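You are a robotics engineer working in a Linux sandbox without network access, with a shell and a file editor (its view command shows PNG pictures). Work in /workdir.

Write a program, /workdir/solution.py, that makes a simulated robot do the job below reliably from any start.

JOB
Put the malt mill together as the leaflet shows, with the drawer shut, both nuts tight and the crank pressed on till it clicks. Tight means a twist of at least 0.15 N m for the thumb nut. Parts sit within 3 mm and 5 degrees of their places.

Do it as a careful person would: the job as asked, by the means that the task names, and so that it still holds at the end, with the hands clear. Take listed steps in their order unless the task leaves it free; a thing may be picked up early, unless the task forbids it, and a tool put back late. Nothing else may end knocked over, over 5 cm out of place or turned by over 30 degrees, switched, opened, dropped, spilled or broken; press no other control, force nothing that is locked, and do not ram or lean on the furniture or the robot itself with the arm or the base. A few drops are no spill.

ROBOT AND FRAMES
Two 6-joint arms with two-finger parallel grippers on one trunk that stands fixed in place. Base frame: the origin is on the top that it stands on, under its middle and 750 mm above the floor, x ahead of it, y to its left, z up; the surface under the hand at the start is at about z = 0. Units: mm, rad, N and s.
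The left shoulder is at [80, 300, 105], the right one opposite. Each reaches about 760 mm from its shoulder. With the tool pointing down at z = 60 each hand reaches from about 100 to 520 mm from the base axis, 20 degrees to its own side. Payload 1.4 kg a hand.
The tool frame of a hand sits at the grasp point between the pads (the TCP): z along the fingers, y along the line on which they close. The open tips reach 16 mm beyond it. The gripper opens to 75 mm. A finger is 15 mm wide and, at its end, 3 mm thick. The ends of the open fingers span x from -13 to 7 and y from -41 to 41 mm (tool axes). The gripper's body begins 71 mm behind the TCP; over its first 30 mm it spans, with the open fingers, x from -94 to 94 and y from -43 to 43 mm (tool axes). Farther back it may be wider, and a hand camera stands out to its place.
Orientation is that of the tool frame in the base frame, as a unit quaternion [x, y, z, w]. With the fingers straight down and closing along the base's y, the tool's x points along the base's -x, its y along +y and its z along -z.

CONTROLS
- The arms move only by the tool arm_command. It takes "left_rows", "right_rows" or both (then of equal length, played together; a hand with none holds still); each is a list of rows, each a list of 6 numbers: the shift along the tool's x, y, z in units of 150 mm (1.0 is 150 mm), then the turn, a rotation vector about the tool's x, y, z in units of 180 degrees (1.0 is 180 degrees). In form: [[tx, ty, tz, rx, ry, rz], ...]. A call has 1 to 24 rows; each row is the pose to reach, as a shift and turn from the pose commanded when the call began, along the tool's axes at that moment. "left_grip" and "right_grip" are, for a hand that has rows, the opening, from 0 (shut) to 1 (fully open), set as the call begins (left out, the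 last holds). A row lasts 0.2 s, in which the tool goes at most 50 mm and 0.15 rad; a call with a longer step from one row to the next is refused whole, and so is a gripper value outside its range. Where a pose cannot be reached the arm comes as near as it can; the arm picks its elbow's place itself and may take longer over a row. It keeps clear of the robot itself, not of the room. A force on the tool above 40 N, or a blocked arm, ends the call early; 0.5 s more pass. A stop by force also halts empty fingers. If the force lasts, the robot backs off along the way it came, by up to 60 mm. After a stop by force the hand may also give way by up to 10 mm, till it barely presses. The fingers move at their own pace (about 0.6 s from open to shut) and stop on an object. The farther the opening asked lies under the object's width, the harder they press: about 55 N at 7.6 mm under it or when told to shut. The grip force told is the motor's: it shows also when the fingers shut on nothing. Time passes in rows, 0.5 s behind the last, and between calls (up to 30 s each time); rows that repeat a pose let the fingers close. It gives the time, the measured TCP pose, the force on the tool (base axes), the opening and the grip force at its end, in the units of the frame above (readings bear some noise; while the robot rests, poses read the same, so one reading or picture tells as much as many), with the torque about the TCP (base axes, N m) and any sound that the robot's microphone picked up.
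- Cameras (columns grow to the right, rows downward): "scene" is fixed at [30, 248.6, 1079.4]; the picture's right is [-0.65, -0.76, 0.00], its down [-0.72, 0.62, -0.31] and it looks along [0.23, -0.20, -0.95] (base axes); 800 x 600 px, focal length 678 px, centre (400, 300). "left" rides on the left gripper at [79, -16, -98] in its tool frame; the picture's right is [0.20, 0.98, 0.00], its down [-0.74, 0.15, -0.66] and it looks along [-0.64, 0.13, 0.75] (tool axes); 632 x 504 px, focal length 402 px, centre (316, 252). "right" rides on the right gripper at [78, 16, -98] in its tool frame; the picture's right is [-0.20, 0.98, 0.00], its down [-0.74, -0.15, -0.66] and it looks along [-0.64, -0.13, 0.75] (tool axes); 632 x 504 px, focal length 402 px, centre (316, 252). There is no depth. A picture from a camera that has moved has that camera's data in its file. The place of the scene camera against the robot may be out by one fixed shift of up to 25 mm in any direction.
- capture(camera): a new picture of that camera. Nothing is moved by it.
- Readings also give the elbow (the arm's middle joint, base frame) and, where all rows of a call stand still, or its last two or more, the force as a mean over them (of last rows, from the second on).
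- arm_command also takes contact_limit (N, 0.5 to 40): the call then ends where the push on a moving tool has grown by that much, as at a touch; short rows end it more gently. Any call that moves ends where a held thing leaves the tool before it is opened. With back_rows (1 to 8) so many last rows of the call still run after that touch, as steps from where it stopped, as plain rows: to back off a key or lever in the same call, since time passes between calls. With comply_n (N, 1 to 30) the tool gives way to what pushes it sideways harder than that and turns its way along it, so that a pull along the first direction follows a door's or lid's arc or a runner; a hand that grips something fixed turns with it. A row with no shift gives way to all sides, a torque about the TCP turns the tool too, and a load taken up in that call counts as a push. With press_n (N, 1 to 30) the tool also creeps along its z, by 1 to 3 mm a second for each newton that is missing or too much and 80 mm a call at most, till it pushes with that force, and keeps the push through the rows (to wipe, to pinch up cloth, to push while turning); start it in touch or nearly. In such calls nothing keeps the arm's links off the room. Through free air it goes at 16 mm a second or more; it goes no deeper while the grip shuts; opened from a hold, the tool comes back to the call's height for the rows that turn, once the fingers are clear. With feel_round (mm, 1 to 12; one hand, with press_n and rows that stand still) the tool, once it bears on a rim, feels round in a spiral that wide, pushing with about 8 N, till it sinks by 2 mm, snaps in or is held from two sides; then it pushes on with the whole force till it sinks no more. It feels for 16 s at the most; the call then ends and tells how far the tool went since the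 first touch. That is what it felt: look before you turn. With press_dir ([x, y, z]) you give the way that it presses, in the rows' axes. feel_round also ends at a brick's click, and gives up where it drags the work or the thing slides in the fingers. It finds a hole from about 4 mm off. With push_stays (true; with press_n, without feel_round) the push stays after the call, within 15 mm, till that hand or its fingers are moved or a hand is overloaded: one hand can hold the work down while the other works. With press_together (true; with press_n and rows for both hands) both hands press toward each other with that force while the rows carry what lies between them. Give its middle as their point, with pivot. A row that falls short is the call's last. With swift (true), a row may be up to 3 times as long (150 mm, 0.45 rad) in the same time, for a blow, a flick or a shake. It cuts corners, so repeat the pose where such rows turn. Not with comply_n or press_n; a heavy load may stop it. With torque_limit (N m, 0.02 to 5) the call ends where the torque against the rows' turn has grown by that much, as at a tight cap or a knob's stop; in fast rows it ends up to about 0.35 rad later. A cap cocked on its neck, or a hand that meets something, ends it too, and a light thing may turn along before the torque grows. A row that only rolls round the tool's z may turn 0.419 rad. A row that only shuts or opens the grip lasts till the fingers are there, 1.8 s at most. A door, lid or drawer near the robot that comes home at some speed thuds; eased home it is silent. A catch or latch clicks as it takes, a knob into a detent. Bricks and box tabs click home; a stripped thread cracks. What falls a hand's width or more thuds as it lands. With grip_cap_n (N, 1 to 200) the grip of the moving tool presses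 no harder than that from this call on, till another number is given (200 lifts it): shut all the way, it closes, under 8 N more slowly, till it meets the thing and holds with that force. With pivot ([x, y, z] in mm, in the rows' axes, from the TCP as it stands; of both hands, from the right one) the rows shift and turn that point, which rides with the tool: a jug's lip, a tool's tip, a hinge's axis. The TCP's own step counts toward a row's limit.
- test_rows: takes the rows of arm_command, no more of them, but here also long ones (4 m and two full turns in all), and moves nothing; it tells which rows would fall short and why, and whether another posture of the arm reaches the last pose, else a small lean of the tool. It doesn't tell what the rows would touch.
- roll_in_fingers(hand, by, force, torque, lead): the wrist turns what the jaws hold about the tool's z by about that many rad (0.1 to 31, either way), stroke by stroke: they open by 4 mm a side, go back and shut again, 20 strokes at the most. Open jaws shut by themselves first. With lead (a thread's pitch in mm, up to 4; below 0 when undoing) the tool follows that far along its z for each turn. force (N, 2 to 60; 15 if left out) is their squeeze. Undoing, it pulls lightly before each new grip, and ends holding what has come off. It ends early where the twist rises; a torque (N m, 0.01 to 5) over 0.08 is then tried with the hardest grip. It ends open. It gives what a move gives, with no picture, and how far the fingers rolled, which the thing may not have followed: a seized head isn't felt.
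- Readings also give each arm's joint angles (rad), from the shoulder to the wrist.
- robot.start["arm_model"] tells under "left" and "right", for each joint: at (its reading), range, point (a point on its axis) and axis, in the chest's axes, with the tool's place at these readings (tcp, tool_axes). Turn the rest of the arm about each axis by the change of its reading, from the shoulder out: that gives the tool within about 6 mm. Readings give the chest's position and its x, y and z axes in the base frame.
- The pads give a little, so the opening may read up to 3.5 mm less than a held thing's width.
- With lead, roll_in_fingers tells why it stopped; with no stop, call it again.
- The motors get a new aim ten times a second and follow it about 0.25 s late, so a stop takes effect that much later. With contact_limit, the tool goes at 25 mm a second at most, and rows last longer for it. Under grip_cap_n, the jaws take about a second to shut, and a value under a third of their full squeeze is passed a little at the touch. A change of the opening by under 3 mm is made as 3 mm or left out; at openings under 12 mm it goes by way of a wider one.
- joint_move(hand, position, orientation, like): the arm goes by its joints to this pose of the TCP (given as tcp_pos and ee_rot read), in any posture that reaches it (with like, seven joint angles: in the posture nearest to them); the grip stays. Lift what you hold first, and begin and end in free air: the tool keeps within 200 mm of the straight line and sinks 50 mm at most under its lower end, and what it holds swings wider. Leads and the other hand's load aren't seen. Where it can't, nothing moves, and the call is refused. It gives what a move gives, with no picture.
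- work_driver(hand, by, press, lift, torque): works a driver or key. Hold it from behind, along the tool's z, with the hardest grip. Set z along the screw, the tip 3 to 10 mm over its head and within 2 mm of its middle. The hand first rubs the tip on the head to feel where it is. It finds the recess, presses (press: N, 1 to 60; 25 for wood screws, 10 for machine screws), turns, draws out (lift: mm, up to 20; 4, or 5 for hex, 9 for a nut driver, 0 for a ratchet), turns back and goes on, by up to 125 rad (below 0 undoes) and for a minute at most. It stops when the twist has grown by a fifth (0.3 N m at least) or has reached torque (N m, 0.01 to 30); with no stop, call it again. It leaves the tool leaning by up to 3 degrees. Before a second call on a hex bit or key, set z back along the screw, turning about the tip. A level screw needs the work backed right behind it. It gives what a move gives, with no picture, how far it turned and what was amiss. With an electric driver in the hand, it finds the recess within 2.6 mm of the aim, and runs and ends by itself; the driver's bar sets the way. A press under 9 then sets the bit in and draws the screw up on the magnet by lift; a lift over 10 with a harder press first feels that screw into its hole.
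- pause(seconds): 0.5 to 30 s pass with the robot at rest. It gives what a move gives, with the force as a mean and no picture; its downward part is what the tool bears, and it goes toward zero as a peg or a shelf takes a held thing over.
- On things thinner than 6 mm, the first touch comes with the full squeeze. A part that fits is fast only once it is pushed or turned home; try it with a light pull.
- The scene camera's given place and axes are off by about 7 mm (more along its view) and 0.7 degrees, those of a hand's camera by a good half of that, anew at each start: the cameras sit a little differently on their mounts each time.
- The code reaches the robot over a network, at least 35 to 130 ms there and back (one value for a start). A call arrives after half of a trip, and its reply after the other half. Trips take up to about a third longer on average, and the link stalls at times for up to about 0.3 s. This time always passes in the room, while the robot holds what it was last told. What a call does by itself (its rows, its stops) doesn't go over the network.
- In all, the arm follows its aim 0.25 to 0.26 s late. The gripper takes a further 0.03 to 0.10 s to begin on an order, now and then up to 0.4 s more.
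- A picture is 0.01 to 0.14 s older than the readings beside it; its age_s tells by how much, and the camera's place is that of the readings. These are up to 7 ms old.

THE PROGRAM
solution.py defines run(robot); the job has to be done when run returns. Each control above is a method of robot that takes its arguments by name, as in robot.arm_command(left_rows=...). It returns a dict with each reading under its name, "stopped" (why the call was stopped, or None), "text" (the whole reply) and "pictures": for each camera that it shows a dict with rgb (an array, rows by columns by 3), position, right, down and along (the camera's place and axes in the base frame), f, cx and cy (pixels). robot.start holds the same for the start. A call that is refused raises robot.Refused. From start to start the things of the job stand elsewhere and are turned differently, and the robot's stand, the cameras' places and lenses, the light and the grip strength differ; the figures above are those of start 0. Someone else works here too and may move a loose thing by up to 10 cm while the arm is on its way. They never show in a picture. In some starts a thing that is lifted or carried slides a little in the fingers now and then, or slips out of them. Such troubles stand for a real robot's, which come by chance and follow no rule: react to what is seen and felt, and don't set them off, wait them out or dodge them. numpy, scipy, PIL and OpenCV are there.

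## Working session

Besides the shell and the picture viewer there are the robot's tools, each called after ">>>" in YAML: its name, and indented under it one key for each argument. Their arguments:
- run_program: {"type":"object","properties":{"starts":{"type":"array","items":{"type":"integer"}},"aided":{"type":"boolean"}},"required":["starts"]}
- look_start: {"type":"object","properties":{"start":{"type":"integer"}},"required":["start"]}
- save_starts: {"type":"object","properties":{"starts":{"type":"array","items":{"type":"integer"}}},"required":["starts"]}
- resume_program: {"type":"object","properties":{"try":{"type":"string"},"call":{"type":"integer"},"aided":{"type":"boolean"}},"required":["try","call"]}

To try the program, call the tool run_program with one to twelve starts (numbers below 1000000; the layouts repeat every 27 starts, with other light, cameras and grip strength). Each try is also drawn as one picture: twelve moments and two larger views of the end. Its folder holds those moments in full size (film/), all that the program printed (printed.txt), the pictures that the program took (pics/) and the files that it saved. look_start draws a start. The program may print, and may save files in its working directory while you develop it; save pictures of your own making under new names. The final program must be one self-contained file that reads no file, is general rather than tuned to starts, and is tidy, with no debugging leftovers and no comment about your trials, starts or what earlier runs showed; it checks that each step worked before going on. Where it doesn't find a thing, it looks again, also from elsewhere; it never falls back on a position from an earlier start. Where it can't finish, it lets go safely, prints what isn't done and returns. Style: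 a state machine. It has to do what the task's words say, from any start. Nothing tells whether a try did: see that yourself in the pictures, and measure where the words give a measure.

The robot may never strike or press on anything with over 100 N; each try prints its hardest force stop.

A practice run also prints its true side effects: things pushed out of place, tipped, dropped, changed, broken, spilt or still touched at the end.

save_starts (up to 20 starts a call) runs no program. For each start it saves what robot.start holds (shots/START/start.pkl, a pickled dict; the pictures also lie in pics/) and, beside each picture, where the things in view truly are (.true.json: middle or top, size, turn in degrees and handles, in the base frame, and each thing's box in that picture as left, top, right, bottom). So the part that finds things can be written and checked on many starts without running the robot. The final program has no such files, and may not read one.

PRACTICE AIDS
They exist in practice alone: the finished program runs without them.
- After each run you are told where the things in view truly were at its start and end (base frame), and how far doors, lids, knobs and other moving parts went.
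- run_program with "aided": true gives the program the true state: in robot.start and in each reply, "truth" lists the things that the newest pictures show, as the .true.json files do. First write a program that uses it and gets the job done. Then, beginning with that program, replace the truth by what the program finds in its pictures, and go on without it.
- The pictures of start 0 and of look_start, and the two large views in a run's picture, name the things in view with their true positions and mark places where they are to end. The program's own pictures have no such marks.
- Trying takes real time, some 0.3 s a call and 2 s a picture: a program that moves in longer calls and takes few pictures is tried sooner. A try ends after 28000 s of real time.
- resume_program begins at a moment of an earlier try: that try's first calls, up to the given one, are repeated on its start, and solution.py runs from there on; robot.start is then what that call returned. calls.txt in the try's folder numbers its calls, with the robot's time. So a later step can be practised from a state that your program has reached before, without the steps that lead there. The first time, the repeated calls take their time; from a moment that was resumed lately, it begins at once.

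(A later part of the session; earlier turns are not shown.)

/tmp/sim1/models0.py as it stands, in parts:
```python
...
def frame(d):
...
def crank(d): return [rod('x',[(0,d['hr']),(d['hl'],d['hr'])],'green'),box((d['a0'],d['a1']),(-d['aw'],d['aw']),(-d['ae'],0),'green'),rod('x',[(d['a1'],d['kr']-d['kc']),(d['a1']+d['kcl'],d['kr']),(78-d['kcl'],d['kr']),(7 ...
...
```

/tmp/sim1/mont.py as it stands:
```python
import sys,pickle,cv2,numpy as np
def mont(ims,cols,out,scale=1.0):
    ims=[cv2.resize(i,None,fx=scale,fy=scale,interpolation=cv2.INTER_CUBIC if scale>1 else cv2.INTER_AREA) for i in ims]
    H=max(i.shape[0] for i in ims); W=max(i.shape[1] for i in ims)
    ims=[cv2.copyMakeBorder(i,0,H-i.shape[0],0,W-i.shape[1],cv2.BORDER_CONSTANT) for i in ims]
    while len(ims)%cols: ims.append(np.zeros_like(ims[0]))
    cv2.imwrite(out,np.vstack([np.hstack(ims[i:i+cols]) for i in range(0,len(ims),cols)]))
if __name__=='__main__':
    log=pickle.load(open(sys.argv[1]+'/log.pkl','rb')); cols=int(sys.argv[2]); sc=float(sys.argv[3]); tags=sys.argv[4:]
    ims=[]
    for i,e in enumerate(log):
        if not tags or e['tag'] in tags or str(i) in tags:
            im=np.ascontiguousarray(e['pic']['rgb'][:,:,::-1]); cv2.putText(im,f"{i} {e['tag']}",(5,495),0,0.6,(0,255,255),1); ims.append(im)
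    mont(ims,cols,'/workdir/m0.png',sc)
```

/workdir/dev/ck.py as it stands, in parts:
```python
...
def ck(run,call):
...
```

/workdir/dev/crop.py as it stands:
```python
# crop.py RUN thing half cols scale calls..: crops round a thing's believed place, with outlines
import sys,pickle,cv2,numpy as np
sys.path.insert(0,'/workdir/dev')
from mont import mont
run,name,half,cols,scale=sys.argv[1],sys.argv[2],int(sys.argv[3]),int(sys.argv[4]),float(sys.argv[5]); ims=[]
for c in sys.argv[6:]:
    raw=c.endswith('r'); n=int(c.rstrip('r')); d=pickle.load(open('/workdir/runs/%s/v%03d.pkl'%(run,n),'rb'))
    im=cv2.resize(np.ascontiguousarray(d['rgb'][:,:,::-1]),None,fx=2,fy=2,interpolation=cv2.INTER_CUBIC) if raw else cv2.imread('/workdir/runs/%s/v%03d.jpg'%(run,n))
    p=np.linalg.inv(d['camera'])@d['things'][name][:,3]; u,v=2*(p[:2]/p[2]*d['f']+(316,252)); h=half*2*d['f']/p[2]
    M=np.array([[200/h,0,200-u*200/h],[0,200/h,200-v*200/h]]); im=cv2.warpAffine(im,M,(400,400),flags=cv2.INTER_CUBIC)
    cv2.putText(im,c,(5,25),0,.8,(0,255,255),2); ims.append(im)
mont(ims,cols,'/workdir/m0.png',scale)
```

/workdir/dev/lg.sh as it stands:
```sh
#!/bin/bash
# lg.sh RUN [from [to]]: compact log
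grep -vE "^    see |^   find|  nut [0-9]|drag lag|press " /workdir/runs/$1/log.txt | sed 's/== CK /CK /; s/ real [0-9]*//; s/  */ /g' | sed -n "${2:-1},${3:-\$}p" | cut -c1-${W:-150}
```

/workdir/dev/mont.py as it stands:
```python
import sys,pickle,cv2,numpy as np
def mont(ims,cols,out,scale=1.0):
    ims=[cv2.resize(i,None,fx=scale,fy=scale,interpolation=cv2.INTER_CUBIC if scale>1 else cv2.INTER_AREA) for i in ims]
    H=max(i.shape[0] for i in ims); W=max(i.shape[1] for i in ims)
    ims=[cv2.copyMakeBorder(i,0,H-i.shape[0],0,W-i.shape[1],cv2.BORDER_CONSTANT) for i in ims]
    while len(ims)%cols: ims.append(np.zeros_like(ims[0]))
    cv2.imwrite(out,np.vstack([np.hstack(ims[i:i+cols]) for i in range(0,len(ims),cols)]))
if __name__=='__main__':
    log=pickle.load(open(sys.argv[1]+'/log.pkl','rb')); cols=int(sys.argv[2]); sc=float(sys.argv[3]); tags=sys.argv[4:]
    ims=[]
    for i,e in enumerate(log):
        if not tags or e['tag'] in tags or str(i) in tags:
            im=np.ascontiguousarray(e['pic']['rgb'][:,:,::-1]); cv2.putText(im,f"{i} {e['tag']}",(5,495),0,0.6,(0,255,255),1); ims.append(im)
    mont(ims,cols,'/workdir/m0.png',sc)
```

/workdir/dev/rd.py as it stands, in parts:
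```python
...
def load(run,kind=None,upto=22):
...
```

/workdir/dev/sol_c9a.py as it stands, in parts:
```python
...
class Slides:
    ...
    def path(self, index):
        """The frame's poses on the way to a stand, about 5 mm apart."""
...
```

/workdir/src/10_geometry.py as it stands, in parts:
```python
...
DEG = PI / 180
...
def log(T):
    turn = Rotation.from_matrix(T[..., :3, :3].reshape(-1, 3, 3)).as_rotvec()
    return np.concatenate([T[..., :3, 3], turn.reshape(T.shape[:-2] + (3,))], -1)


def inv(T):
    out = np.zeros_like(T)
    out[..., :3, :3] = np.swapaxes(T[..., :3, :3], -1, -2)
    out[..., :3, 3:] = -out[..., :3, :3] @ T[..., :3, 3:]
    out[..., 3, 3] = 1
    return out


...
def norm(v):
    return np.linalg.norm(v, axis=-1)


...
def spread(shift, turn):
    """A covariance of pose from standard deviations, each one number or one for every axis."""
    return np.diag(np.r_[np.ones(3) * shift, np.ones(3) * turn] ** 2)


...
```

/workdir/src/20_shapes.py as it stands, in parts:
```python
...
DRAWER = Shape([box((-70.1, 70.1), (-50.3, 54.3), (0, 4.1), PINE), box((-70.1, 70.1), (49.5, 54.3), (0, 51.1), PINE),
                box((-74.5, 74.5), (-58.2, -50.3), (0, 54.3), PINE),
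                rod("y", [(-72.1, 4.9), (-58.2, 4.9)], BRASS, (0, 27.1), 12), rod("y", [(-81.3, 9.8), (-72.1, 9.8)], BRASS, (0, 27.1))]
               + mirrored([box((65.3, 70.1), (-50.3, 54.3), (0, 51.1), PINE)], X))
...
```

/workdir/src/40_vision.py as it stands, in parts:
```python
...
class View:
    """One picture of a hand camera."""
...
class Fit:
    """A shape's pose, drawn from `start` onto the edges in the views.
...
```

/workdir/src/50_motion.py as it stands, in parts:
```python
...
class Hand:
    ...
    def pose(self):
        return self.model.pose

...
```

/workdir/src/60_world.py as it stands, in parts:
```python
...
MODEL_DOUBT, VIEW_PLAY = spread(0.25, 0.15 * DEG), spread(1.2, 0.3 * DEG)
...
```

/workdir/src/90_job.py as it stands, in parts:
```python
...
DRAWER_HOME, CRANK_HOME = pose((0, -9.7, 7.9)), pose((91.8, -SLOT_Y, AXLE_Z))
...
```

View /workdir/runs/054_start90/film.png

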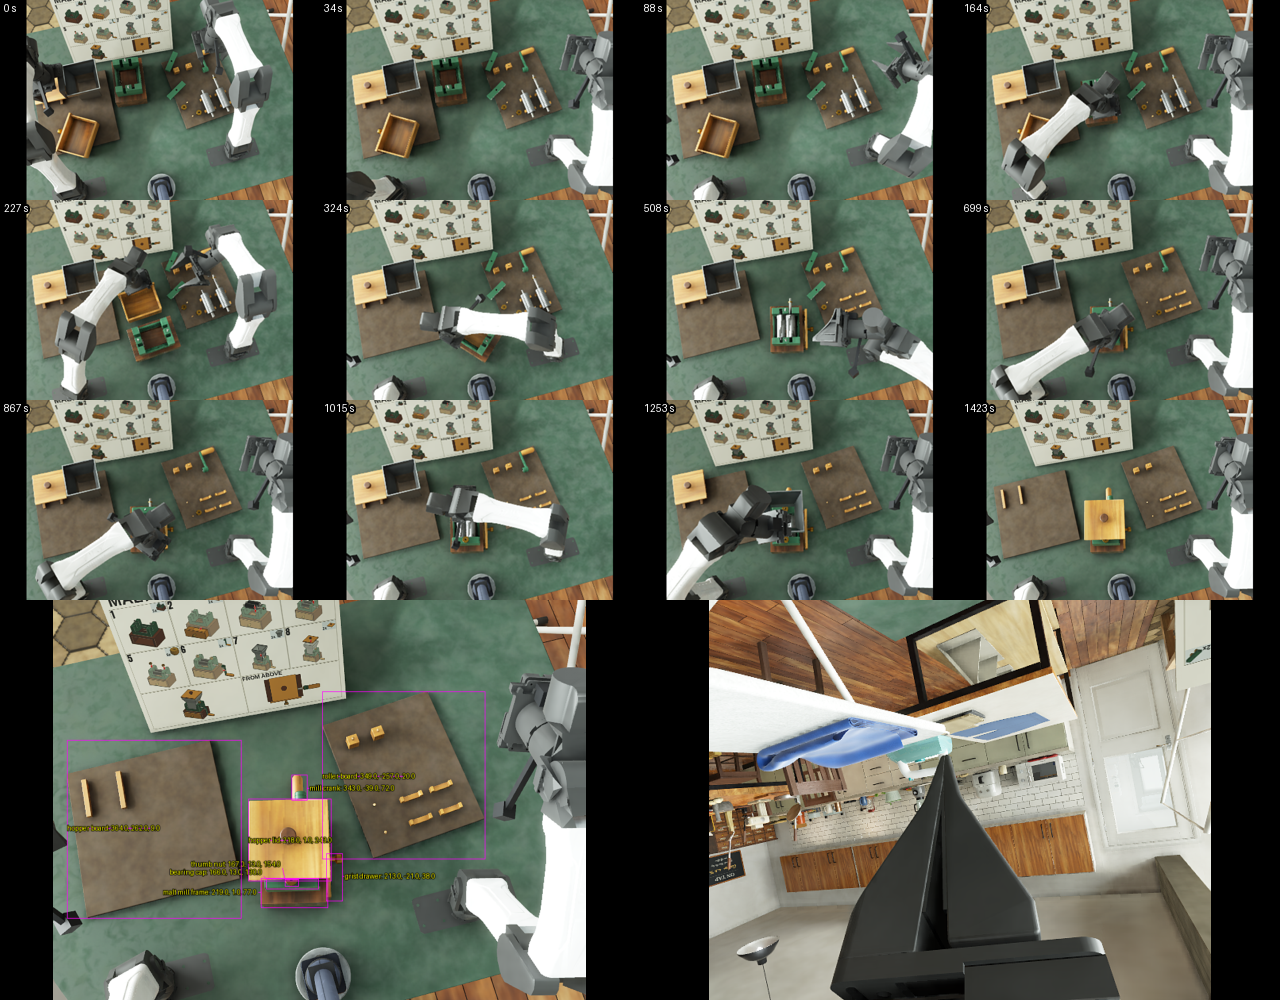

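```bash
cd /workdir/dev; cat cs.py | head -40; cat ck.py; grep -n "class Fit" -A48 ../src/40_vision.py | cut -c1-170 | head -70
```

```text
# cases for the search benchmark: a calibrated world from a checkpoint plus pictures of the run
from ck import *
from mont import mont
def case(run,call,first,last):
    w=ck(run,call); w.robot=R0(None); w.robot.calls=0; V=[]
    for t in w.things+[h.camera for h in w.hands]: t.__dict__.setdefault('last_pose',None)
    for f in sorted(glob.glob('/workdir/runs/%s/pics/*.png'%run),key=lambda f:int(os.path.basename(f).split('_')[0])):
        b=os.path.basename(f); n=int(b.split('_')[0])
        if 'scene' in b or not first<=n<=last: continue
        h=w.hands['right' in b]; p=pic(f); V.append(S.View(h,p['rgb'],S.joints_for(h.side,S.told_camera(p)@inv(h.told_mount)),75)); V[-1].n=n
    return w,V
def show(V,p,half=30,cols=8,most=32):
    ims=[]
    for v in V:
        l=apply(inv(v.camera),np.array(p,float)); u=v.lens.pixels(l)
        if l[2]>30 and 0<u[0]<632 and 0<u[1]<504:
            h=half*v.lens.f/l[2]; im=cv2.warpAffine(np.ascontiguousarray(v.rgb[:,:,::-1]),np.array([[80/h,0,80-u[0]*80/h],[0,80/h,80-u[1]*80/h]]),(160,160),flags=cv2.INTER_CUBIC)
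            cv2.putText(im,str(v.n),(3,15),0,.5,(0,255,255),1); ims.append(im)
    print(len(ims),'of',len(V)); mont(ims[:most],cols,'/workdir/m0.png',1)
if __name__=='__main__':
    w,V=case('049_start12',595,1,54); print(w.nuts[0].pose[:3,3]); show(V,(146,-230,9))
    cv2.imwrite('/workdir/m1.png',cv2.imread('/workdir/m0.png'))
    w,V=case('049_start12',595,425,594); show(V,(146,-230,9),most=16); cv2.imwrite('/workdir/m0.png',np.vstack([cv2.imread('/workdir/m1.png'),cv2.imread('/workdir/m0.png')]))
from rd import *
np.set_printoptions(precision=1,suppress=True,linewidth=170)
Job.start_nut=lambda s:0
def ck(run,call):
    f=glob.glob('/workdir/runs/%s/ck_%d_*.pkl'%(run,call))[0]
    class R: start={}; Refused=RuntimeError
    import types
    m=types.ModuleType('__main__')
    class U(pickle.Unpickler):
        def persistent_load(s,k):
            a=k.split(':')
            if a[0]=='pinch': return list(PINCHES.values())[int(a[1])][int(a[2])]
            return None if k in('spy','none') else getattr(S,a[1],None)
    w=U(open(f,"rb")).load()[1]
    for h in w.hands: h.model.__dict__.setdefault("burden",0)
    return w
217:class Fit:
218-    """A shape's pose, drawn from `start` onto the edges in the views.
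219-
220-    Each view may differ from the common pose by `play` (a covariance), as no calibration is perfect.
221-    `information` and `pull` tell what the edges alone say of the pose; `quality` (up to 1) how
222-    well they bear it out, and `amount` how much of the outline was in sight.
223-    """
224-
225-    def __init__(self, shape, start, guess, cov, views, solids, play, slacks=(3, 3, 2, 2, 1.3, 1, 1)):
226-        self.pose, self.quality, self.amount = start, 0, 0
227-        prior = np.linalg.inv(cov + spread(0.01, 1e-4))
228-        moves = shape.moves
229-        own = {view: np.zeros(6) for view in views}
230-        for k, slack in enumerate(slacks):
231-            if k % 4 == 0:
232-                outlines = {view: view.outline(shape, self.pose, view.blockers(solids)) for view in own}
233-                own = {view: own[view] for view in sorted(own, key=lambda view: -len(outlines[view]))[:8] if len(outlines[view]) > 5}
234-            if not own:
235-                self.quality = self.amount = 0
236-                return
237-            terms, borne, self.amount = {}, 0, 0
238-            for view in own:
239-                offsets, J, trust, weight, support = view.match(shape, self.pose @ exp(own[view]), outlines[view], slack)
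240-                weighted = moves @ J.T * trust * weight / slack ** 2
241-                information = weighted @ J @ moves
242-                terms[view] = np.linalg.solve(np.eye(6) + information @ play, np.c_[information, weighted @ offsets + information @ own[view]])
243-                borne, self.amount = borne + support @ weight, self.amount + weight.sum()
244-            self.information, self.pull = np.split(sum(terms.values()), [6], axis=1)
245-            step = moves @ np.linalg.solve(self.information + prior, self.pull[:, 0] + prior @ log(inv(self.pose) @ guess))
246-            own = {view: moves @ play @ term @ np.r_[-step, 1] for view, term in terms.items()}
247-            self.pose, self.pull = self.pose @ exp(step), self.pull[:, 0] - self.information @ step
248-            self.quality, self.views = borne / (self.amount + 3), list(own)
249-
250-    @property
251-    def merit(self):
252-        return self.quality * self.amount / (self.amount + 15)
253-
254-
255-def pooled(scores):
256-    """Sums each column of the views' scores, so that what few views show is not at too great a loss."""
257-    return np.sum(scores, 0) / np.sqrt((np.count_nonzero(scores, 0) + 1) / 2) if len(scores) > 1 else scores[0]
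258-
259-
260-def search(shape, seeds, cov, views, slack, keep=1):
261-    """Poses near the seeds at which the shape fits best, by ever finer random trials.
262-
263-    `cov` is the doubt about each seed, in the table's axes at the shape's middle; the seeds
264-    themselves lie about `slack` mm apart.
265-    """
```

```bash
cd /workdir; for s in 90 94 97 98 102; do echo == $s; grep "snap\|click\|crack\|thud\|torque\|blocked\|sag\|travel off\|missed\|caught" runs/054_start$s/log.txt | cut -c1-175; done | head -90
```

```text
== 90
    sag 25 [ 1.8 -0.3  0.1  0.7  0.6  1.2]
    travel off 26 left 11 mm 1.0 [ 2.  -0.5  0.2  1.2  0.3  1.2] [ 63.3   8.1  84.5  78.2 125.3 -92.5]
    sag 95 [-0.3  0.8 -1.5  3.2  0.8 -0. ]
    travel off 97 left 17 mm 2.6 [-0.4  0.4 -3.5  3.5  2.4 -1.4] [ -4.7 -20.6 125.2  61.7  83.1 -32.5]
    sag 97 [ 0.4 -0.4  3.5 -3.5 -2.4  1.4]
    caught [-1.   0.4  0.2 -0.2  0.2 -0. ]
  ! 523 stopped in row 3 (left hand): the torque grew by the amount asked; the commanded pose is now the measured one {}
  ! 527 stopped in row 3 (left hand): the torque grew by the amount asked; the commanded pose is now the measured one {}
    sag 574 [ 0.1  0.7 -1.5  1.1  0.2  0.3]
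  ! 649 stopped in row 10 (right hand): the torque grew by the amount asked; the commanded pose is now the measured one {}
  ! 654 stopped in row 9 (right hand): the torque grew by the amount asked; the commanded pose is now the measured one {}
  ! 689 None {'heard': 'snap'}
    sag 752 [ 1.2  0.5 -0.1  0.   1.6  1.4]
    sag 802 [ 0.3  0.5 -1.5  0.8  0.5 -0.1]
== 94
    sag 43 [ 0.2 -1.3  2.5 -1.5 -0.4  0.7]
    travel off 229 left 6 mm 2.6 [-0.1 -0.8  0.5 -1.9  1.3 -0.1] [ 31.7  -0.1 104.9  64.1  46.   21.5]
    caught [-0.4 -1.8  1.3  0.9 -0.   0.1]
    sag 302 [-1.2 -0.   0.  -0.5 -1.   2.8]
    travel off 303 left 19 mm 5.0 [-1.9  0.1  1.9  1.4  1.   1.6] [-14.3 -25.8  83.1  71.6  90.    0. ]
    sag 317 [ 2.2 -0.2 -1.9 -1.3 -0.4 -0.9]
    travel off 318 left 13 mm 2.6 [ 1.5 -1.4 -0.6 -1.2  0.   2.1] [ 22.2 -58.9 132.3  55.5  55.1  70.8]
    sag 339 [ 0.8  1.1 -1.3 -0.1 -0.3 -3. ]
  ! 470 stopped in row 5 (left hand): the torque grew by the amount asked; the commanded pose is now the measured one {}
  ! 475 stopped in row 3 (left hand): the torque grew by the amount asked; the commanded pose is now the measured one {}
  ! 623 stopped in row 5 (right hand): the torque grew by the amount asked; the commanded pose is now the measured one {}
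  ! 627 stopped in row 3 (right hand): the torque grew by the amount asked; the commanded pose is now the measured one {}
  ! 667 None {'heard': 'snap'}
    sag 729 [ 1.6 -0.3  0.2 -1.1  1.4  1.5]
    sag 767 [ 0.2 -0.5  0.8 -1.3 -0.3  1.5]
== 97
    travel off 244 right 11 mm 1.2 [-0.4 -1.2  0.8  1.4  0.4 -0.8] [51.4 -1.4 94.1 71.5 94.1 75.8]
  ! 553 stopped in row 16 (left hand): the torque grew by the amount asked; the commanded pose is now the measured one {}
  ! 558 stopped in row 3 (left hand): the torque grew by the amount asked; the commanded pose is now the measured one {}
    sag 646 [-1.   0.8  0.2 -1.6 -1.9  0.3]
  ! 726 stopped in row 12 (right hand): the torque grew by the amount asked; the commanded pose is now the measured one {}
  ! 731 stopped in row 3 (right hand): the torque grew by the amount asked; the commanded pose is now the measured one {}
  ! 776 None {'heard': 'snap'}
== 98
    sag 42 [ 1.7 -0.9  0.7 -2.4  0.6  3.6]
    travel off 231 right 14 mm 2.9 [-0.1 -0.4  0.2  2.9 -1.1  0.4] [ 44.    1.5  93.3  67.3  97.4 -82.4]
  ! 443 stopped in row 14 (right hand): the torque grew by the amount asked; the commanded pose is now the measured one {}
  ! 447 stopped in row 3 (right hand): the torque grew by the amount asked; the commanded pose is now the measured one {}
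    sag 489 [ 0.3  0.1  0.4 -0.  -1.7  0.4]
  ! 572 stopped in row 3 (right hand): the torque grew by the amount asked; the commanded pose is now the measured one {}
  ! 577 stopped in row 5 (right hand): the torque grew by the amount asked; the commanded pose is now the measured one {}
  ! 628 None {'heard': 'snap'}
    caught [-5.3  3.3  3.3  1.  -0.5 -0.3]
    sag 741 [ 0.9 -0.6  0.3 -1.7  0.3  2.4]
    travel off 742 right 8 mm 3.1 [ 1.  -0.8  0.6 -1.9 -0.1  2.8] [-14.3 -25.8  83.1  71.6  90.    0. ]
== 102
    sag 16 [ 1.  -0.1  0.5 -1.3 -0.1  1.5]
    sag 28 [-0.1  0.9 -1.7  0.4 -0.1 -0.6]
    sag 53 [-1.3  0.8 -0.1  0.6 -1.6 -1.5]
    travel off 377 left 8 mm 2.6 [ 0.2  0.  -0.9 -1.2  1.9  0.4] [35.8  7.8 95.2 58.3 49.7 23.7]
    caught [-0.8  0.   0.5 -0.2 -0.3  0.2]
    sag 486 [-0.4 -0.1  0.5 -1.7 -0.6  1. ]
    sag 529 [ 3.9 -0.7  0.7 -1.8  3.4  2.7]
  ! 654 stopped in row 16 (left hand): the torque grew by the amount asked; the commanded pose is now the measured one {}
  ! 659 stopped in row 3 (left hand): the torque grew by the amount asked; the commanded pose is now the measured one {}
    travel off 705 left 10 mm 1.3 [-0.5 -1.2  0.6  1.3  0.6 -0.1] [-14.3 -25.8  83.1  71.6  90.    0. ]
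  ! 793 stopped in row 12 (right hand): the torque grew by the amount asked; the commanded pose is now the measured one {}
  ! 800 stopped in row 4 (right hand): the torque grew by the amount asked; the commanded pose is now the measured one {}
  ! 854 None {'heard': 'snap'}
```

```bash
cd /workdir/dev; export OMP_NUM_THREADS=1 OPENBLAS_NUM_THREADS=1; cat > t_dr.py <<'E'
from cs import *
run=sys.argv[1]
cks=sorted(int(os.path.basename(f).split('_')[1]) for f in glob.glob('/workdir/runs/%s/ck_*.pkl'%run))
w=ck(run,cks[-1]); names={t.name:t.shape for t in w.things}
for f in sorted(glob.glob('/workdir/runs/%s/v*.pkl'%run),key=lambda f:int(os.path.basename(f)[1:-4])):
    d=pickle.load(open(f,'rb')); n=int(os.path.basename(f)[1:-4])
    if 'frame' not in d['things'] or 'drawer' not in d['things']: continue
    F,D=d['things']['frame'],d['things']['drawer']
    if norm((inv(F)@D-DRAWER_HOME)[:3,3])>20: continue
    h=min(w.hands,key=lambda h:norm((inv(d['tool'])@d['camera']-h.camera.local)[:3,3]))
    v=S.View(h,d['rgb'],h.q,d['opening']); v.camera,v.tool=d['camera'],d['tool']
    solids=[(names[k],T) for k,T in d['things'].items() if k!='drawer']
    g=F@DRAWER_HOME; best=max((Fit(DRAWER,g@pose(-y*Y),g,spread((.4,8,.4),.3*DEG),[v],solids,MODEL_DOUBT) for y in (0,3,6,9,12)),key=lambda f:f.quality)
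    if best.amount>40 and best.quality>.4: print('%d:%.1f'%(n,(inv(g)@best.pose)[1,3]),end=' ',flush=True)
print()
E
for s in 90 102 94; do timeout 180 python3 t_dr.py 054_start$s 2>&1 | tail -3 | cut -c1-1500; grep "CK" ../runs/054_start$s/log.txt | awk '{printf "%s-%s@%s ", $3,$(NF-6),$(NF-4)}'; echo; done; sed -n 520,529p ../runs/054_start90/calls.txt | cut -c1-260
```

```text
161:-0.5 166:-8.1 168:-7.4 191:-7.8 229:-9.5 235:-9.7 255:-9.8 276:-9.4 388:-9.4 396:-9.8 401:-9.6 403:-9.7 423:-9.6 428:-10.4 430:-9.8 482:-9.9 536:-9.5 538:-9.5 544:-9.9 717:-9.3 770:-9.5 772:-9.5 786:-9.7 788:-9.6 797:-9.6 805:-9.6 809:-9.5 811:-9.4 825:0.1 
stand_frame-drawer@54 stand_frame-drawer@93 fetch-drawer@94 feed-drawer@117 fasten-drawer@129 stand_frame-roller@163 stand_frame-roller@192 stand_frame-roller@214 fetch-roller@215 feed-roller@238 fetch-roller@257 feed-roller@283 fetch-cap@309 feed-cap@335 fetch-cap@347 feed-cap@371 fetch-nut@384 feed-nut@407 fasten-nut@424 fetch-nut@532 feed-nut@555 fasten-nut@572 fetch-crank@659 feed-crank@678 fetch-hopper@697 feed-hopper@722 fetch-lid@752 feed-lid@775 fasten-drawer@806 
277:-2.0 282:-0.5 286:-0.7 294:-5.7 331:-9.3 337:-9.4 358:-9.7 381:-9.6 383:-9.6 397:-9.7 414:-9.5 494:-9.5 496:-9.7 512:-9.9 561:-9.7 563:-9.5 581:-9.6 599:-9.6 620:-9.6 638:-9.7 657:-9.8 662:-9.8 668:-9.3 671:-9.5 677:-8.9 884:-9.6 886:-9.6 919:-9.3 939:-8.9 941:-8.9 955:-9.0 957:-9.0 965:-9.4 973:-10.1 978:-9.4 980:-9.5 994:-0.3 
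stand_frame-drawer@56 stand_frame-drawer@81 stand_frame-drawer@99 stand_frame-drawer@119 stand_frame-drawer@138 stand_frame-drawer@157 stand_frame-drawer@176 stand_frame-drawer@195 stand_frame-drawer@214 fetch-drawer@215 feed-drawer@237 fasten-drawer@249 stand_frame-roller@287 stand_frame-roller@317 fetch-roller@318 feed-roller@340 fetch-roller@360 feed-roller@388 fetch-cap@415 feed-cap@440 fetch-cap@454 fetch-cap@461 feed-cap@500 fetch-nut@513 feed-nut@537 fasten-nut@557 fetch-nut@664 feed-nut@690 fasten-nut@704 fetch-crank@805 feed-crank@826 fetch-hopper@864 feed-hopper@892 fetch-lid@920 feed-lid@944 fasten-drawer@974 
139:-0.7 147:-6.4 185:-4.4 191:-4.0 212:-4.1 233:-3.8 235:-4.1 256:-3.6 346:-4.7 350:-4.6 695:-3.6 697:-3.6 728:-3.7 748:-3.7 750:-3.6 765:-3.6 767:-3.6 777:-6.6 785:-4.5 789:-3.7 791:-3.7 809:-0.0 
stand_frame-drawer@53 stand_frame-drawer@76 fetch-drawer@77 feed-drawer@98 fasten-drawer@112 stand_frame-roller@141 stand_frame-roller@172 fetch-roller@173 feed-roller@195 fetch-roller@214 feed-roller@237 fetch-cap@257 feed-cap@281 fetch-cap@302 feed-cap@327 fetch-nut@339 feed-nut@360 fasten-nut@374 fetch-nut@483 fetch-nut@506 feed-nut@528 fasten-nut@542 fetch-crank@632 feed-crank@654 fetch-hopper@676 feed-hopper@700 fetch-lid@729 feed-lid@754 fasten-drawer@786 
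520 887.8 s arm_command
521 891.5 s arm_command
522 892.7 s arm_command
523 894.1 s arm_command
524 895.3 s arm_command
525 896.6 s arm_command
526 897.9 s arm_command
527 899.1 s arm_command
528 900.3 s arm_command
529 901.8 s arm_command
```

```bash
cd /workdir/dev; ./lg.sh 054_start90 129 200 | cut -c1-170 | head -50; ls ../runs/054_start90/v1[3-9]*.jpg | xargs -n1 basename | tr '\n' ' '; python3 crop.py 054_start90 drawer 130 4 1 $(ls ../runs/054_start90/v1[4-9]*.pkl | xargs -n1 basename | sed 's/v//;s/.pkl//' | head -12)
```

```text
v134.jpg v136.jpg v161.jpg v162.jpg v166.jpg v168.jpg v191.jpg v196.jpg v198.jpg 
```

View /workdir/m0.png

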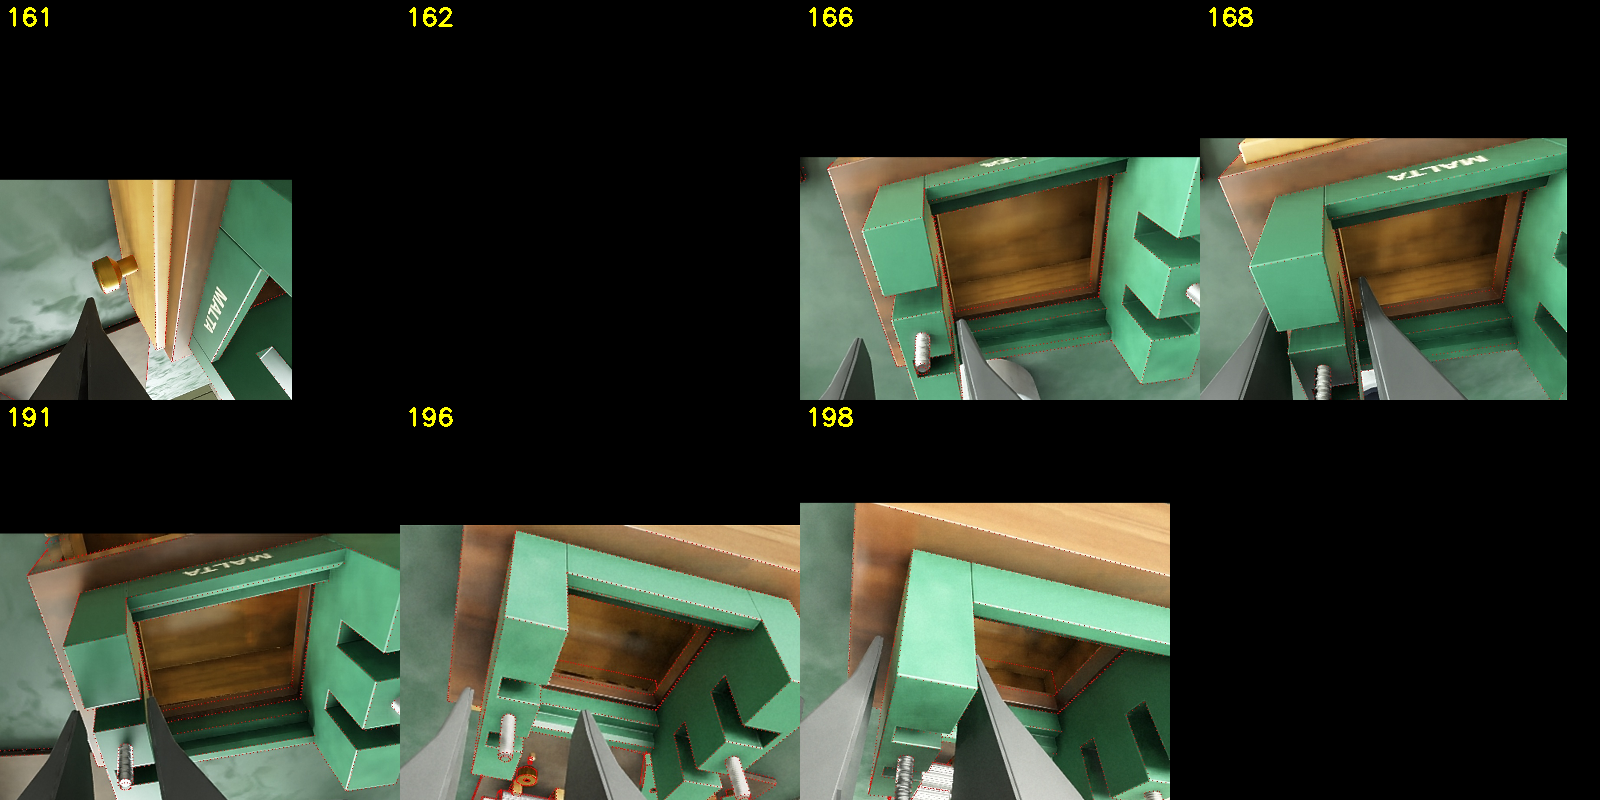

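```bash
cd /workdir/dev; export OMP_NUM_THREADS=1 OPENBLAS_NUM_THREADS=1; cat > t_cr.py <<'E'
from cs import *
for run,c,e in (('054_start90',678,775),('054_start94',654,754),('054_start102',826,944)):
    w=ck(run,c); F=w.frame.pose
    print(run,'drive',log(inv(F)@w.rollers[0].pose)[3:]/DEG,'home',log(w.move.home)[3:]/DEG,'held',log(inv(F)@w.crank.pose)[3:]/DEG)
    w=ck(run,e); print('   end',log(w.crank.local)[3:]/DEG,w.crank.local[:3,3])
E
python3 t_cr.py; grep -n "^CRANK" -A6 ../src/20_shapes.py | cut -c1-200; awk '/CK feed the crank/,/CK fetch the hopper/' ../runs/054_start90/log.txt | cut -c1-150; ls ../start0/pics; ls .. | head -40
```

```text
054_start90 drive [-0.  -0.1 -0.2] home [75.  0.  0.] held [74.8  0.1  0.2]
   end [ 5.4  0.1 -0.2] [ 92.  -17.2 106.6]
054_start94 drive [-0.1  0.  -0.3] home [75.  0.  0.] held [74.8 -0.1 -0.5]
   end [ 6.5 -0.3 -0.4] [ 91.7 -17.  106.3]
054_start102 drive [ 0.  -0.2  0.1] home [75.  0.  0.] held [75.2 -0.2  0.1]
   end [ 4.9 -0.2 -0.4] [ 91.7 -17.4 107.2]
184:CRANK = Shape([rod("x", [(0, 11), (20, 11)], GREEN), box((13, 19.6), (-6.4, 6.4), (-80.7, 0), GREEN),
185-               rod("x", [(19.6, 6.9), (26.5, 11), (71.1, 11), (78, 6.9)], PINE, (0, -73.2))], holes=[(0 * X, -X, 5)],
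186-              ups=(Y, -Y, (0.98, 0, 0.18)))
187-DRAWER = Shape([box((-70.1, 70.1), (-50.3, 54.3), (0, 4.1), PINE), box((-70.1, 70.1), (49.5, 54.3), (0, 51.1), PINE),
188-                box((-74.5, 74.5), (-58.2, -50.3), (0, 54.3), PINE),
189-                rod("y", [(-72.1, 4.9), (-58.2, 4.9)], BRASS, (0, 27.1), 12), rod("y", [(-81.3, 9.8), (-72.1, 9.8)], BRASS, (0, 27.1))]
190-               + mirrored([box((65.3, 70.1), (-50.3, 54.3), (0, 51.1), PINE)], X))
== CK feed the crank call 678 t 1203 real 1630
      left -0.0 off [-0.  -0.   0.3] 0.2 lag [-0.1 -0.4 -0.2] F [ 3.  1. -2.]
      press 2.4 0.5 [0. 0. 0.] [ 3.  1. -2.]
      press 1.8 0.2 [-2.7  1.4  0.3] [ 1. -4. -6.]
      press 4.9 -0.7 [-3.8  1.4 -0.2] [ 5. -2. -4.]
      press 6.9 0.7 [-5.6  1.  -0.7] [ 7.  0. -0.]
      press 9.4 -0.1 [-6.8  2.4 -1.1] [ 8. -6. -2.]
      press 12.7 -0.1 [-7.5  2.2 -0.8] [13. -2. -0.]
  ! 689 None {'heard': 'snap'}
      press 12.1 0.1 [-8.9  2.3 -0.7] [11. -6. -7.]
    see 695 r crank q 0.61 a 191 slack 9.6 [ 0.3 -0.7  0.1  5.5  0.2 -0.1] 
   check 1 2 [-0.2 -0.3 -0.4  5.4  0.2 -0. ]
== CK fetch the hopper call 697 t 1224 real 1676
000_left.json
000_left.png
000_right.json
000_right.png
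000_scene.json
000_scene.png
__pycache__
build.sh
comb
dev
keep
m0.png
m1.png
m_044_start13.png
m_044_start7.png
pics
runs
shots
solution.py
src
start0
tab.py
```

```bash
cd /workdir; cat build.sh; awk '/CK stand_frame/,/CK fetch the drawer/' runs/054_start102/log.txt | head -75 | cut -c1-150 | grep -v "see " | head -60; cat src/75_floor.py
```

```text
#!/bin/bash
# build.sh [dev files..]: joins src/NN_*.py (+ dev files) into solution.py
cd /workdir; cat src/[0-9]*.py > solution.py
if [ $# -gt 0 ]; then cat src/dev_hooks.py >> solution.py; for f in "$@"; do cat src/dev_$f.py >> solution.py; done; fi
python3 -m py_compile solution.py
== CK stand_frame the drawer call 56 t 132 real 255
   stand [356.9  14.1] -74.78296617444082 from [376.9  14.1] -14.78296712176135
   haul right 0.7 [-53.2 -15.1  97.4] 22 23 23
      drag lag [-4.6 -1.2  0.1] [-0.6  0.8  1.7] F [-5. -4.  0.] [-0.1  0.1 -1.5] read [ 6.  6. -0.] [-0.2  0.1  1.1] 22.1 
      drag lag [-6.2 -3.1 -0. ] [-0.8  1.1  2.8] F [-6. -4.  0.] [-0.1  0.1 -1.5] read [ 4.  3. -0.] [-0.1 -0.2  0.9] 22.1 
      drag lag [-3.  -0.1  0. ] [-0.1  0.5  2. ] F [-5. -3.  0.] [-0.1  0.2 -1.4] read [ 4.  2. -2.] [-0.1 -0.2  1. ] 22.4 
      drag lag [0.2 2.2 0.7] [0.3 0.3 1.4] F [-5. -1.  0.] [-0.   0.2 -1.2] read [4. 1. 0.] [-0.4 -0.   1.1] 22.4 
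      drag lag [3.2 5.8 0.9] [ 1.4 -1.1 -0.2] F [-4.  2.  0.] [ 0.   0.2 -1.1] read [5. 0. 1.] [-0.3  0.   1.1] 22.4 
      drag lag [6.4 5.7 0.6] [ 1.1 -1.5  0.8] F [-4.  5.  0.] [ 0.1  0.2 -1. ] read [ 5. -6.  0.] [0.1 0.  0.9] 22.1 
      drag lag [9.8 7.5 1.3] [ 1.  -2.9  0.9] F [-2.  8.  0.] [ 0.2  0.1 -0.8] read [ 2. -7. -0.] [0.2 0.1 0.7] 22.1 
      drag lag [12.1  5.1  1.8] [ 0.6 -3.3  2.2] F [1. 9. 0.] [ 0.2  0.1 -0.7] read [ -0. -12.   3.] [0.6 0.1 0.3] 21.8 
== CK stand_frame the drawer call 81 t 169 real 297
   haul right 0.6 [ 53.2 -15.1  97.4] 22 4 4
      drag lag [ 4.7  5.9 -2.3] [ 0.6 -1.1  0.9] F [11. 11.  0.] [ 0.3 -0.3 -0.5] read [-10. -16.   2.] [0.9 0.  0.6] 22.1 
== CK stand_frame the drawer call 99 t 192 real 320
   haul right 0.6 [ 53.2 -15.1  97.4] 22 4 4
      drag lag [ 6.   5.1 -2.7] [ 0.8 -0.9  0.9] F [11. 11.  0.] [ 0.3 -0.3 -0.5] read [-11. -16.   0.] [0.8 0.  0.6] 21.8 
== CK stand_frame the drawer call 119 t 215 real 343
   haul right 0.6 [ 53.2 -15.1  97.4] 22 4 4
      drag lag [ 4.2  4.7 -2.5] [ 0.2 -1.3  1.1] F [11. 11.  0.] [ 0.3 -0.3 -0.5] read [ -8. -10.   5.] [ 0.3 -0.1  0.4] 21.8 
== CK stand_frame the drawer call 138 t 238 real 367
   haul right 0.6 [ 53.2 -15.1  97.4] 22 4 4
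      drag lag [ 5.4  5.3 -2.5] [ 0.6 -1.   0.7] F [11. 11.  0.] [ 0.3 -0.3 -0.5] read [-10. -15.   1.] [0.8 0.1 0.6] 21.8 
== CK stand_frame the drawer call 157 t 260 real 390
   haul right 0.6 [ 53.2 -15.1  97.4] 23 4 4
      drag lag [ 6.2  5.8 -1.4] [ 0.6 -0.9  1.1] F [11. 11.  0.] [ 0.3 -0.3 -0.5] read [-11. -16.   4.] [ 0.9 -0.   0.6] 22.1 
== CK stand_frame the drawer call 176 t 283 real 413
   haul right 0.6 [ 53.2 -15.1  97.4] 22 4 4
      drag lag [ 4.8  6.5 -1.6] [ 0.9 -1.1  1.1] F [11. 12.  0.] [ 0.3 -0.3 -0.5] read [-11. -17.   4.] [1.1 0.  0.7] 22.1 
== CK stand_frame the drawer call 195 t 306 real 436
   haul right 0.6 [ 53.2 -15.1  97.4] 22 4 4
      drag lag [ 3.1  1.7 -2.1] [ 0.2 -0.5  1. ] F [11. 10.  0.] [ 0.3 -0.3 -0.5] read [ -7. -10.  -4.] [0.3 0.1 0.6] 21.8 
== CK stand_frame the drawer call 214 t 328 real 458
== CK fetch the drawer call 215 t 330 real 460
== CK stand_frame the drive roller call 287 t 439 real 572
   stand [243.2 -20.6] -25.777103148586832 from [353.2   9.4] -75.7771026988227
   haul right 0.6 [ 53.2 -15.1  97.4] 22 32 32
      drag lag [ 1.4 -3.   1.1] [-0.3 -0.3 -1.2] F [-6. -6.  0.] [-0.2  0.2  1.5] read [5. 5. 0.] [ 0.1 -0.1 -1.3] 22.4 
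      drag lag [ 0.4 -3.4  2. ] [-0.7 -0.2 -2.2] F [-6. -6.  0.] [-0.2  0.2  1.5] read [7. 8. 2.] [-0.2 -0.  -1.2] 22.8 
      drag lag [ 0.5 -3.4  1.1] [-0.5 -0.2 -1.4] F [-6. -7.  0.] [-0.2  0.2  1.4] read [ 6.  7. -0.] [ 0.1  0.1 -1. ] 22.4 
      drag lag [ 1.4 -2.8  0.9] [-0.5 -0.4 -1.9] F [-7. -6.  0.] [-0.2  0.2  1.4] read [ 6.  4. -2.] [ 0.1  0.3 -1. ] 22.8 
      drag lag [3.3 1.3 1. ] [ 0.  -1.2 -1. ] F [-7. -4.  0.] [-0.1  0.2  1.2] read [9. 4. 0.] [ 0.1 -0.1 -1. ] 22.8 
      drag lag [2.6 3.3 1. ] [ 0.5 -0.8  0.9] F [-10.  -2.   0.] [-0.1  0.3  0.9] read [16.  3. -0.] [ 0.1  0.6 -1. ] 22.1 
      drag lag [2.  5.3 1. ] [ 0.5 -0.9  3.1] F [-11.  -1.   0.] [-0.1  0.3  0.5] read [16.  2. -1.] [ 0.   0.5 -0.9] 21.8 
      drag lag [1.6 3.1 0.9] [ 0.5 -0.9  2.9] F [-11.  -0.   0.] [-0.   0.3  0.5] read [15.  1. -0.] [ 0.   0.2 -0.8] 22.1 
      drag lag [-7.1 -3.6 -2.1] [-0.9  1.5  0.6] F [-11.  -4.   0.] [-0.1  0.3  0.9] read [15.  5. -2.] [-0.1  0.6 -0.9] 21.8 
      drag lag [ 1.5 -2.7  1.6] [-0.4 -0.4 -2.5] F [-9. -6.  0.] [-0.2  0.3  1.4] read [ 6.  4. -2.] [ 0.2 -0.5 -0.6] 21.8 
      drag lag [ 1.1 -1.8  2.1] [-0.3 -0.4 -2.8] F [-8. -7.  0.] [-0.2  0.2  1.3] read [12. 10. -2.] [-0.   0.8 -1.1] 22.1 
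== CK stand_frame the drive roller call 317 t 482 real 618
== CK fetch the drive roller call 318 t 484 real 620
   fetch drive roller 1.0 right [-1.4  0.  10.9] lean 7 0.0
== CK feed the drive roller call 340 t 516 real 657
      left 0.7 off [ 0.  -0.5  0. ] 0.2 lag [ 0.8  2.4 -3.6] F [ 0.  1. -0.]
   check 1 1 [-1.3  0.1  1.6  0.   0.7 -0.1]
== CK fetch the short roller call 360 t 535 real 677
   fetch short roller 2.8 left [-1.4  5.5  9.4] lean 31 0.0


# ---------------------------------------------------------------------------------------- floor

class Floor:
    """A map of how much room there is round each point of the table; `over_boards`, their plates do not count."""
    CORNER, CELL = np.array([-100, -700]), 2

    def __init__(self, solids, over_boards=False):
        free = np.ones((700, 450), np.uint8)
        for shape, T in solids + [(FIXTURES, np.eye(4))]:
            for points, material in zip(shape.pieces, shape.materials):
                if not (over_boards and material == BOARD):
                    cv2.fillConvexPoly(free, cv2.convexHull(self.cells(apply(T, points))), 0)
        self.distances = self.CELL * cv2.distanceTransform(free, cv2.DIST_L2, 5).T

    def cells(self, points):
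        return np.rint((points[..., :2] - self.CORNER) / self.CELL).astype(np.int32)

    def room(self, points):
        return self.distances[*np.moveaxis(np.clip(self.cells(points), 0, np.array(self.distances.shape) - 1), -1, 0)]

    def room_round(self, poses, xs, ys):
        """The room round a rectangle that is given in the axes of each of the poses."""
        grid = np.meshgrid(*(np.linspace(a, b, int((b - a) / 14) + 2) for a, b in (xs, ys)), 0)
        return functools.reduce(np.minimum, (self.room(apply(poses, point)) for point in np.stack(grid, -1).reshape(-1, 3)))


class Slides:
    """The `stands` to which the frame can be slid from `start`, with the room round each and the cost of the way there."""
    STEP, TURNS = 10, 36
    ARM = 100         # the lever at which the frame's foot rubs on the table

    def __init__(self, solids, start):
        xs, ys = (np.arange((low - at) // self.STEP - 1, (high - at) // self.STEP + 3) * self.STEP
                  for at, low, high in zip(start[:2, 3], np.minimum((130, -250), start[:2, 3]), np.maximum((440, 250), start[:2, 3])))
        x, y, turn = np.meshgrid(xs, ys, np.arange(self.TURNS) * 2 * PI / self.TURNS, indexing="ij")
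        self.start, self.changes = start, np.stack([x, y, turn], -1).reshape(-1, 3)
        self.stands = self.moved(self.changes)
        self.floor = Floor(solids)
        self.room = np.minimum(self.floor.room_round(self.stands, (-85, 85), (-62, 60)),
                               Floor(solids, over_boards=True).room_round(self.stands, (-10, 10), (-85, -65)))
        self.first = norm(self.changes).argmin()
        nodes = np.arange(x.size).reshape(x.shape)
        toll = np.where(self.room >= min(6, self.room[self.first]), 1 + (15 / np.maximum(self.room, 2)) ** 2, np.inf)
        toll[nodes[0]] = toll[nodes[:, 0]] = np.inf
        steps = np.array([step for step in itertools.product((-1, 0, 1), repeat=3) if step > (0, 0, 0)])
        a, b = np.tile(nodes.ravel(), len(steps)), np.concatenate([np.roll(nodes, step, (0, 1, 2)).ravel() for step in steps])
        weights = np.repeat(norm(steps * (self.STEP, self.STEP, self.ARM * 2 * PI / self.TURNS)), x.size) * (toll[a] + toll[b]) / 2
        self.graph = coo_matrix((weights, (a, b)), (x.size, x.size)).tocsr()
        self.costs, self.before = dijkstra(self.graph, False, self.first, True)

    def moved(self, changes):
        here = self.start[:3, 3]
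        return pose(here + changes * (1, 1, 0), changes * (0, 0, 1)) @ pose(-here) @ self.start

    def costs_from(self, index):
        return dijkstra(self.graph, False, index)

    def nearest(self, stand):
        far, turn = gap(self.stands, stand)
        return np.argmin(np.where(np.isfinite(self.costs), np.hypot(far, self.ARM * turn), np.inf))

    def path(self, index):
        """The frame's poses on the way to a stand, about 5 mm apart."""
        nodes = [index]
        while nodes[-1] != self.first:
            nodes.append(self.before[nodes[-1]])
        changes = self.changes[nodes[::-1]]
        changes[:, 2] = np.unwrap(changes[:, 2])
        for _ in range(4):
            changes[1:-1] = (changes[:-2] + 2 * changes[1:-1] + changes[2:]) / 4
        gone = np.r_[0, np.cumsum(norm(np.diff(changes, axis=0) * (1, 1, self.ARM)))]
        marks = np.linspace(0, gone[-1], int(gone[-1] / 5) + 2)
        return self.moved(np.stack([np.interp(marks, gone, column) for column in changes.T], -1))
```

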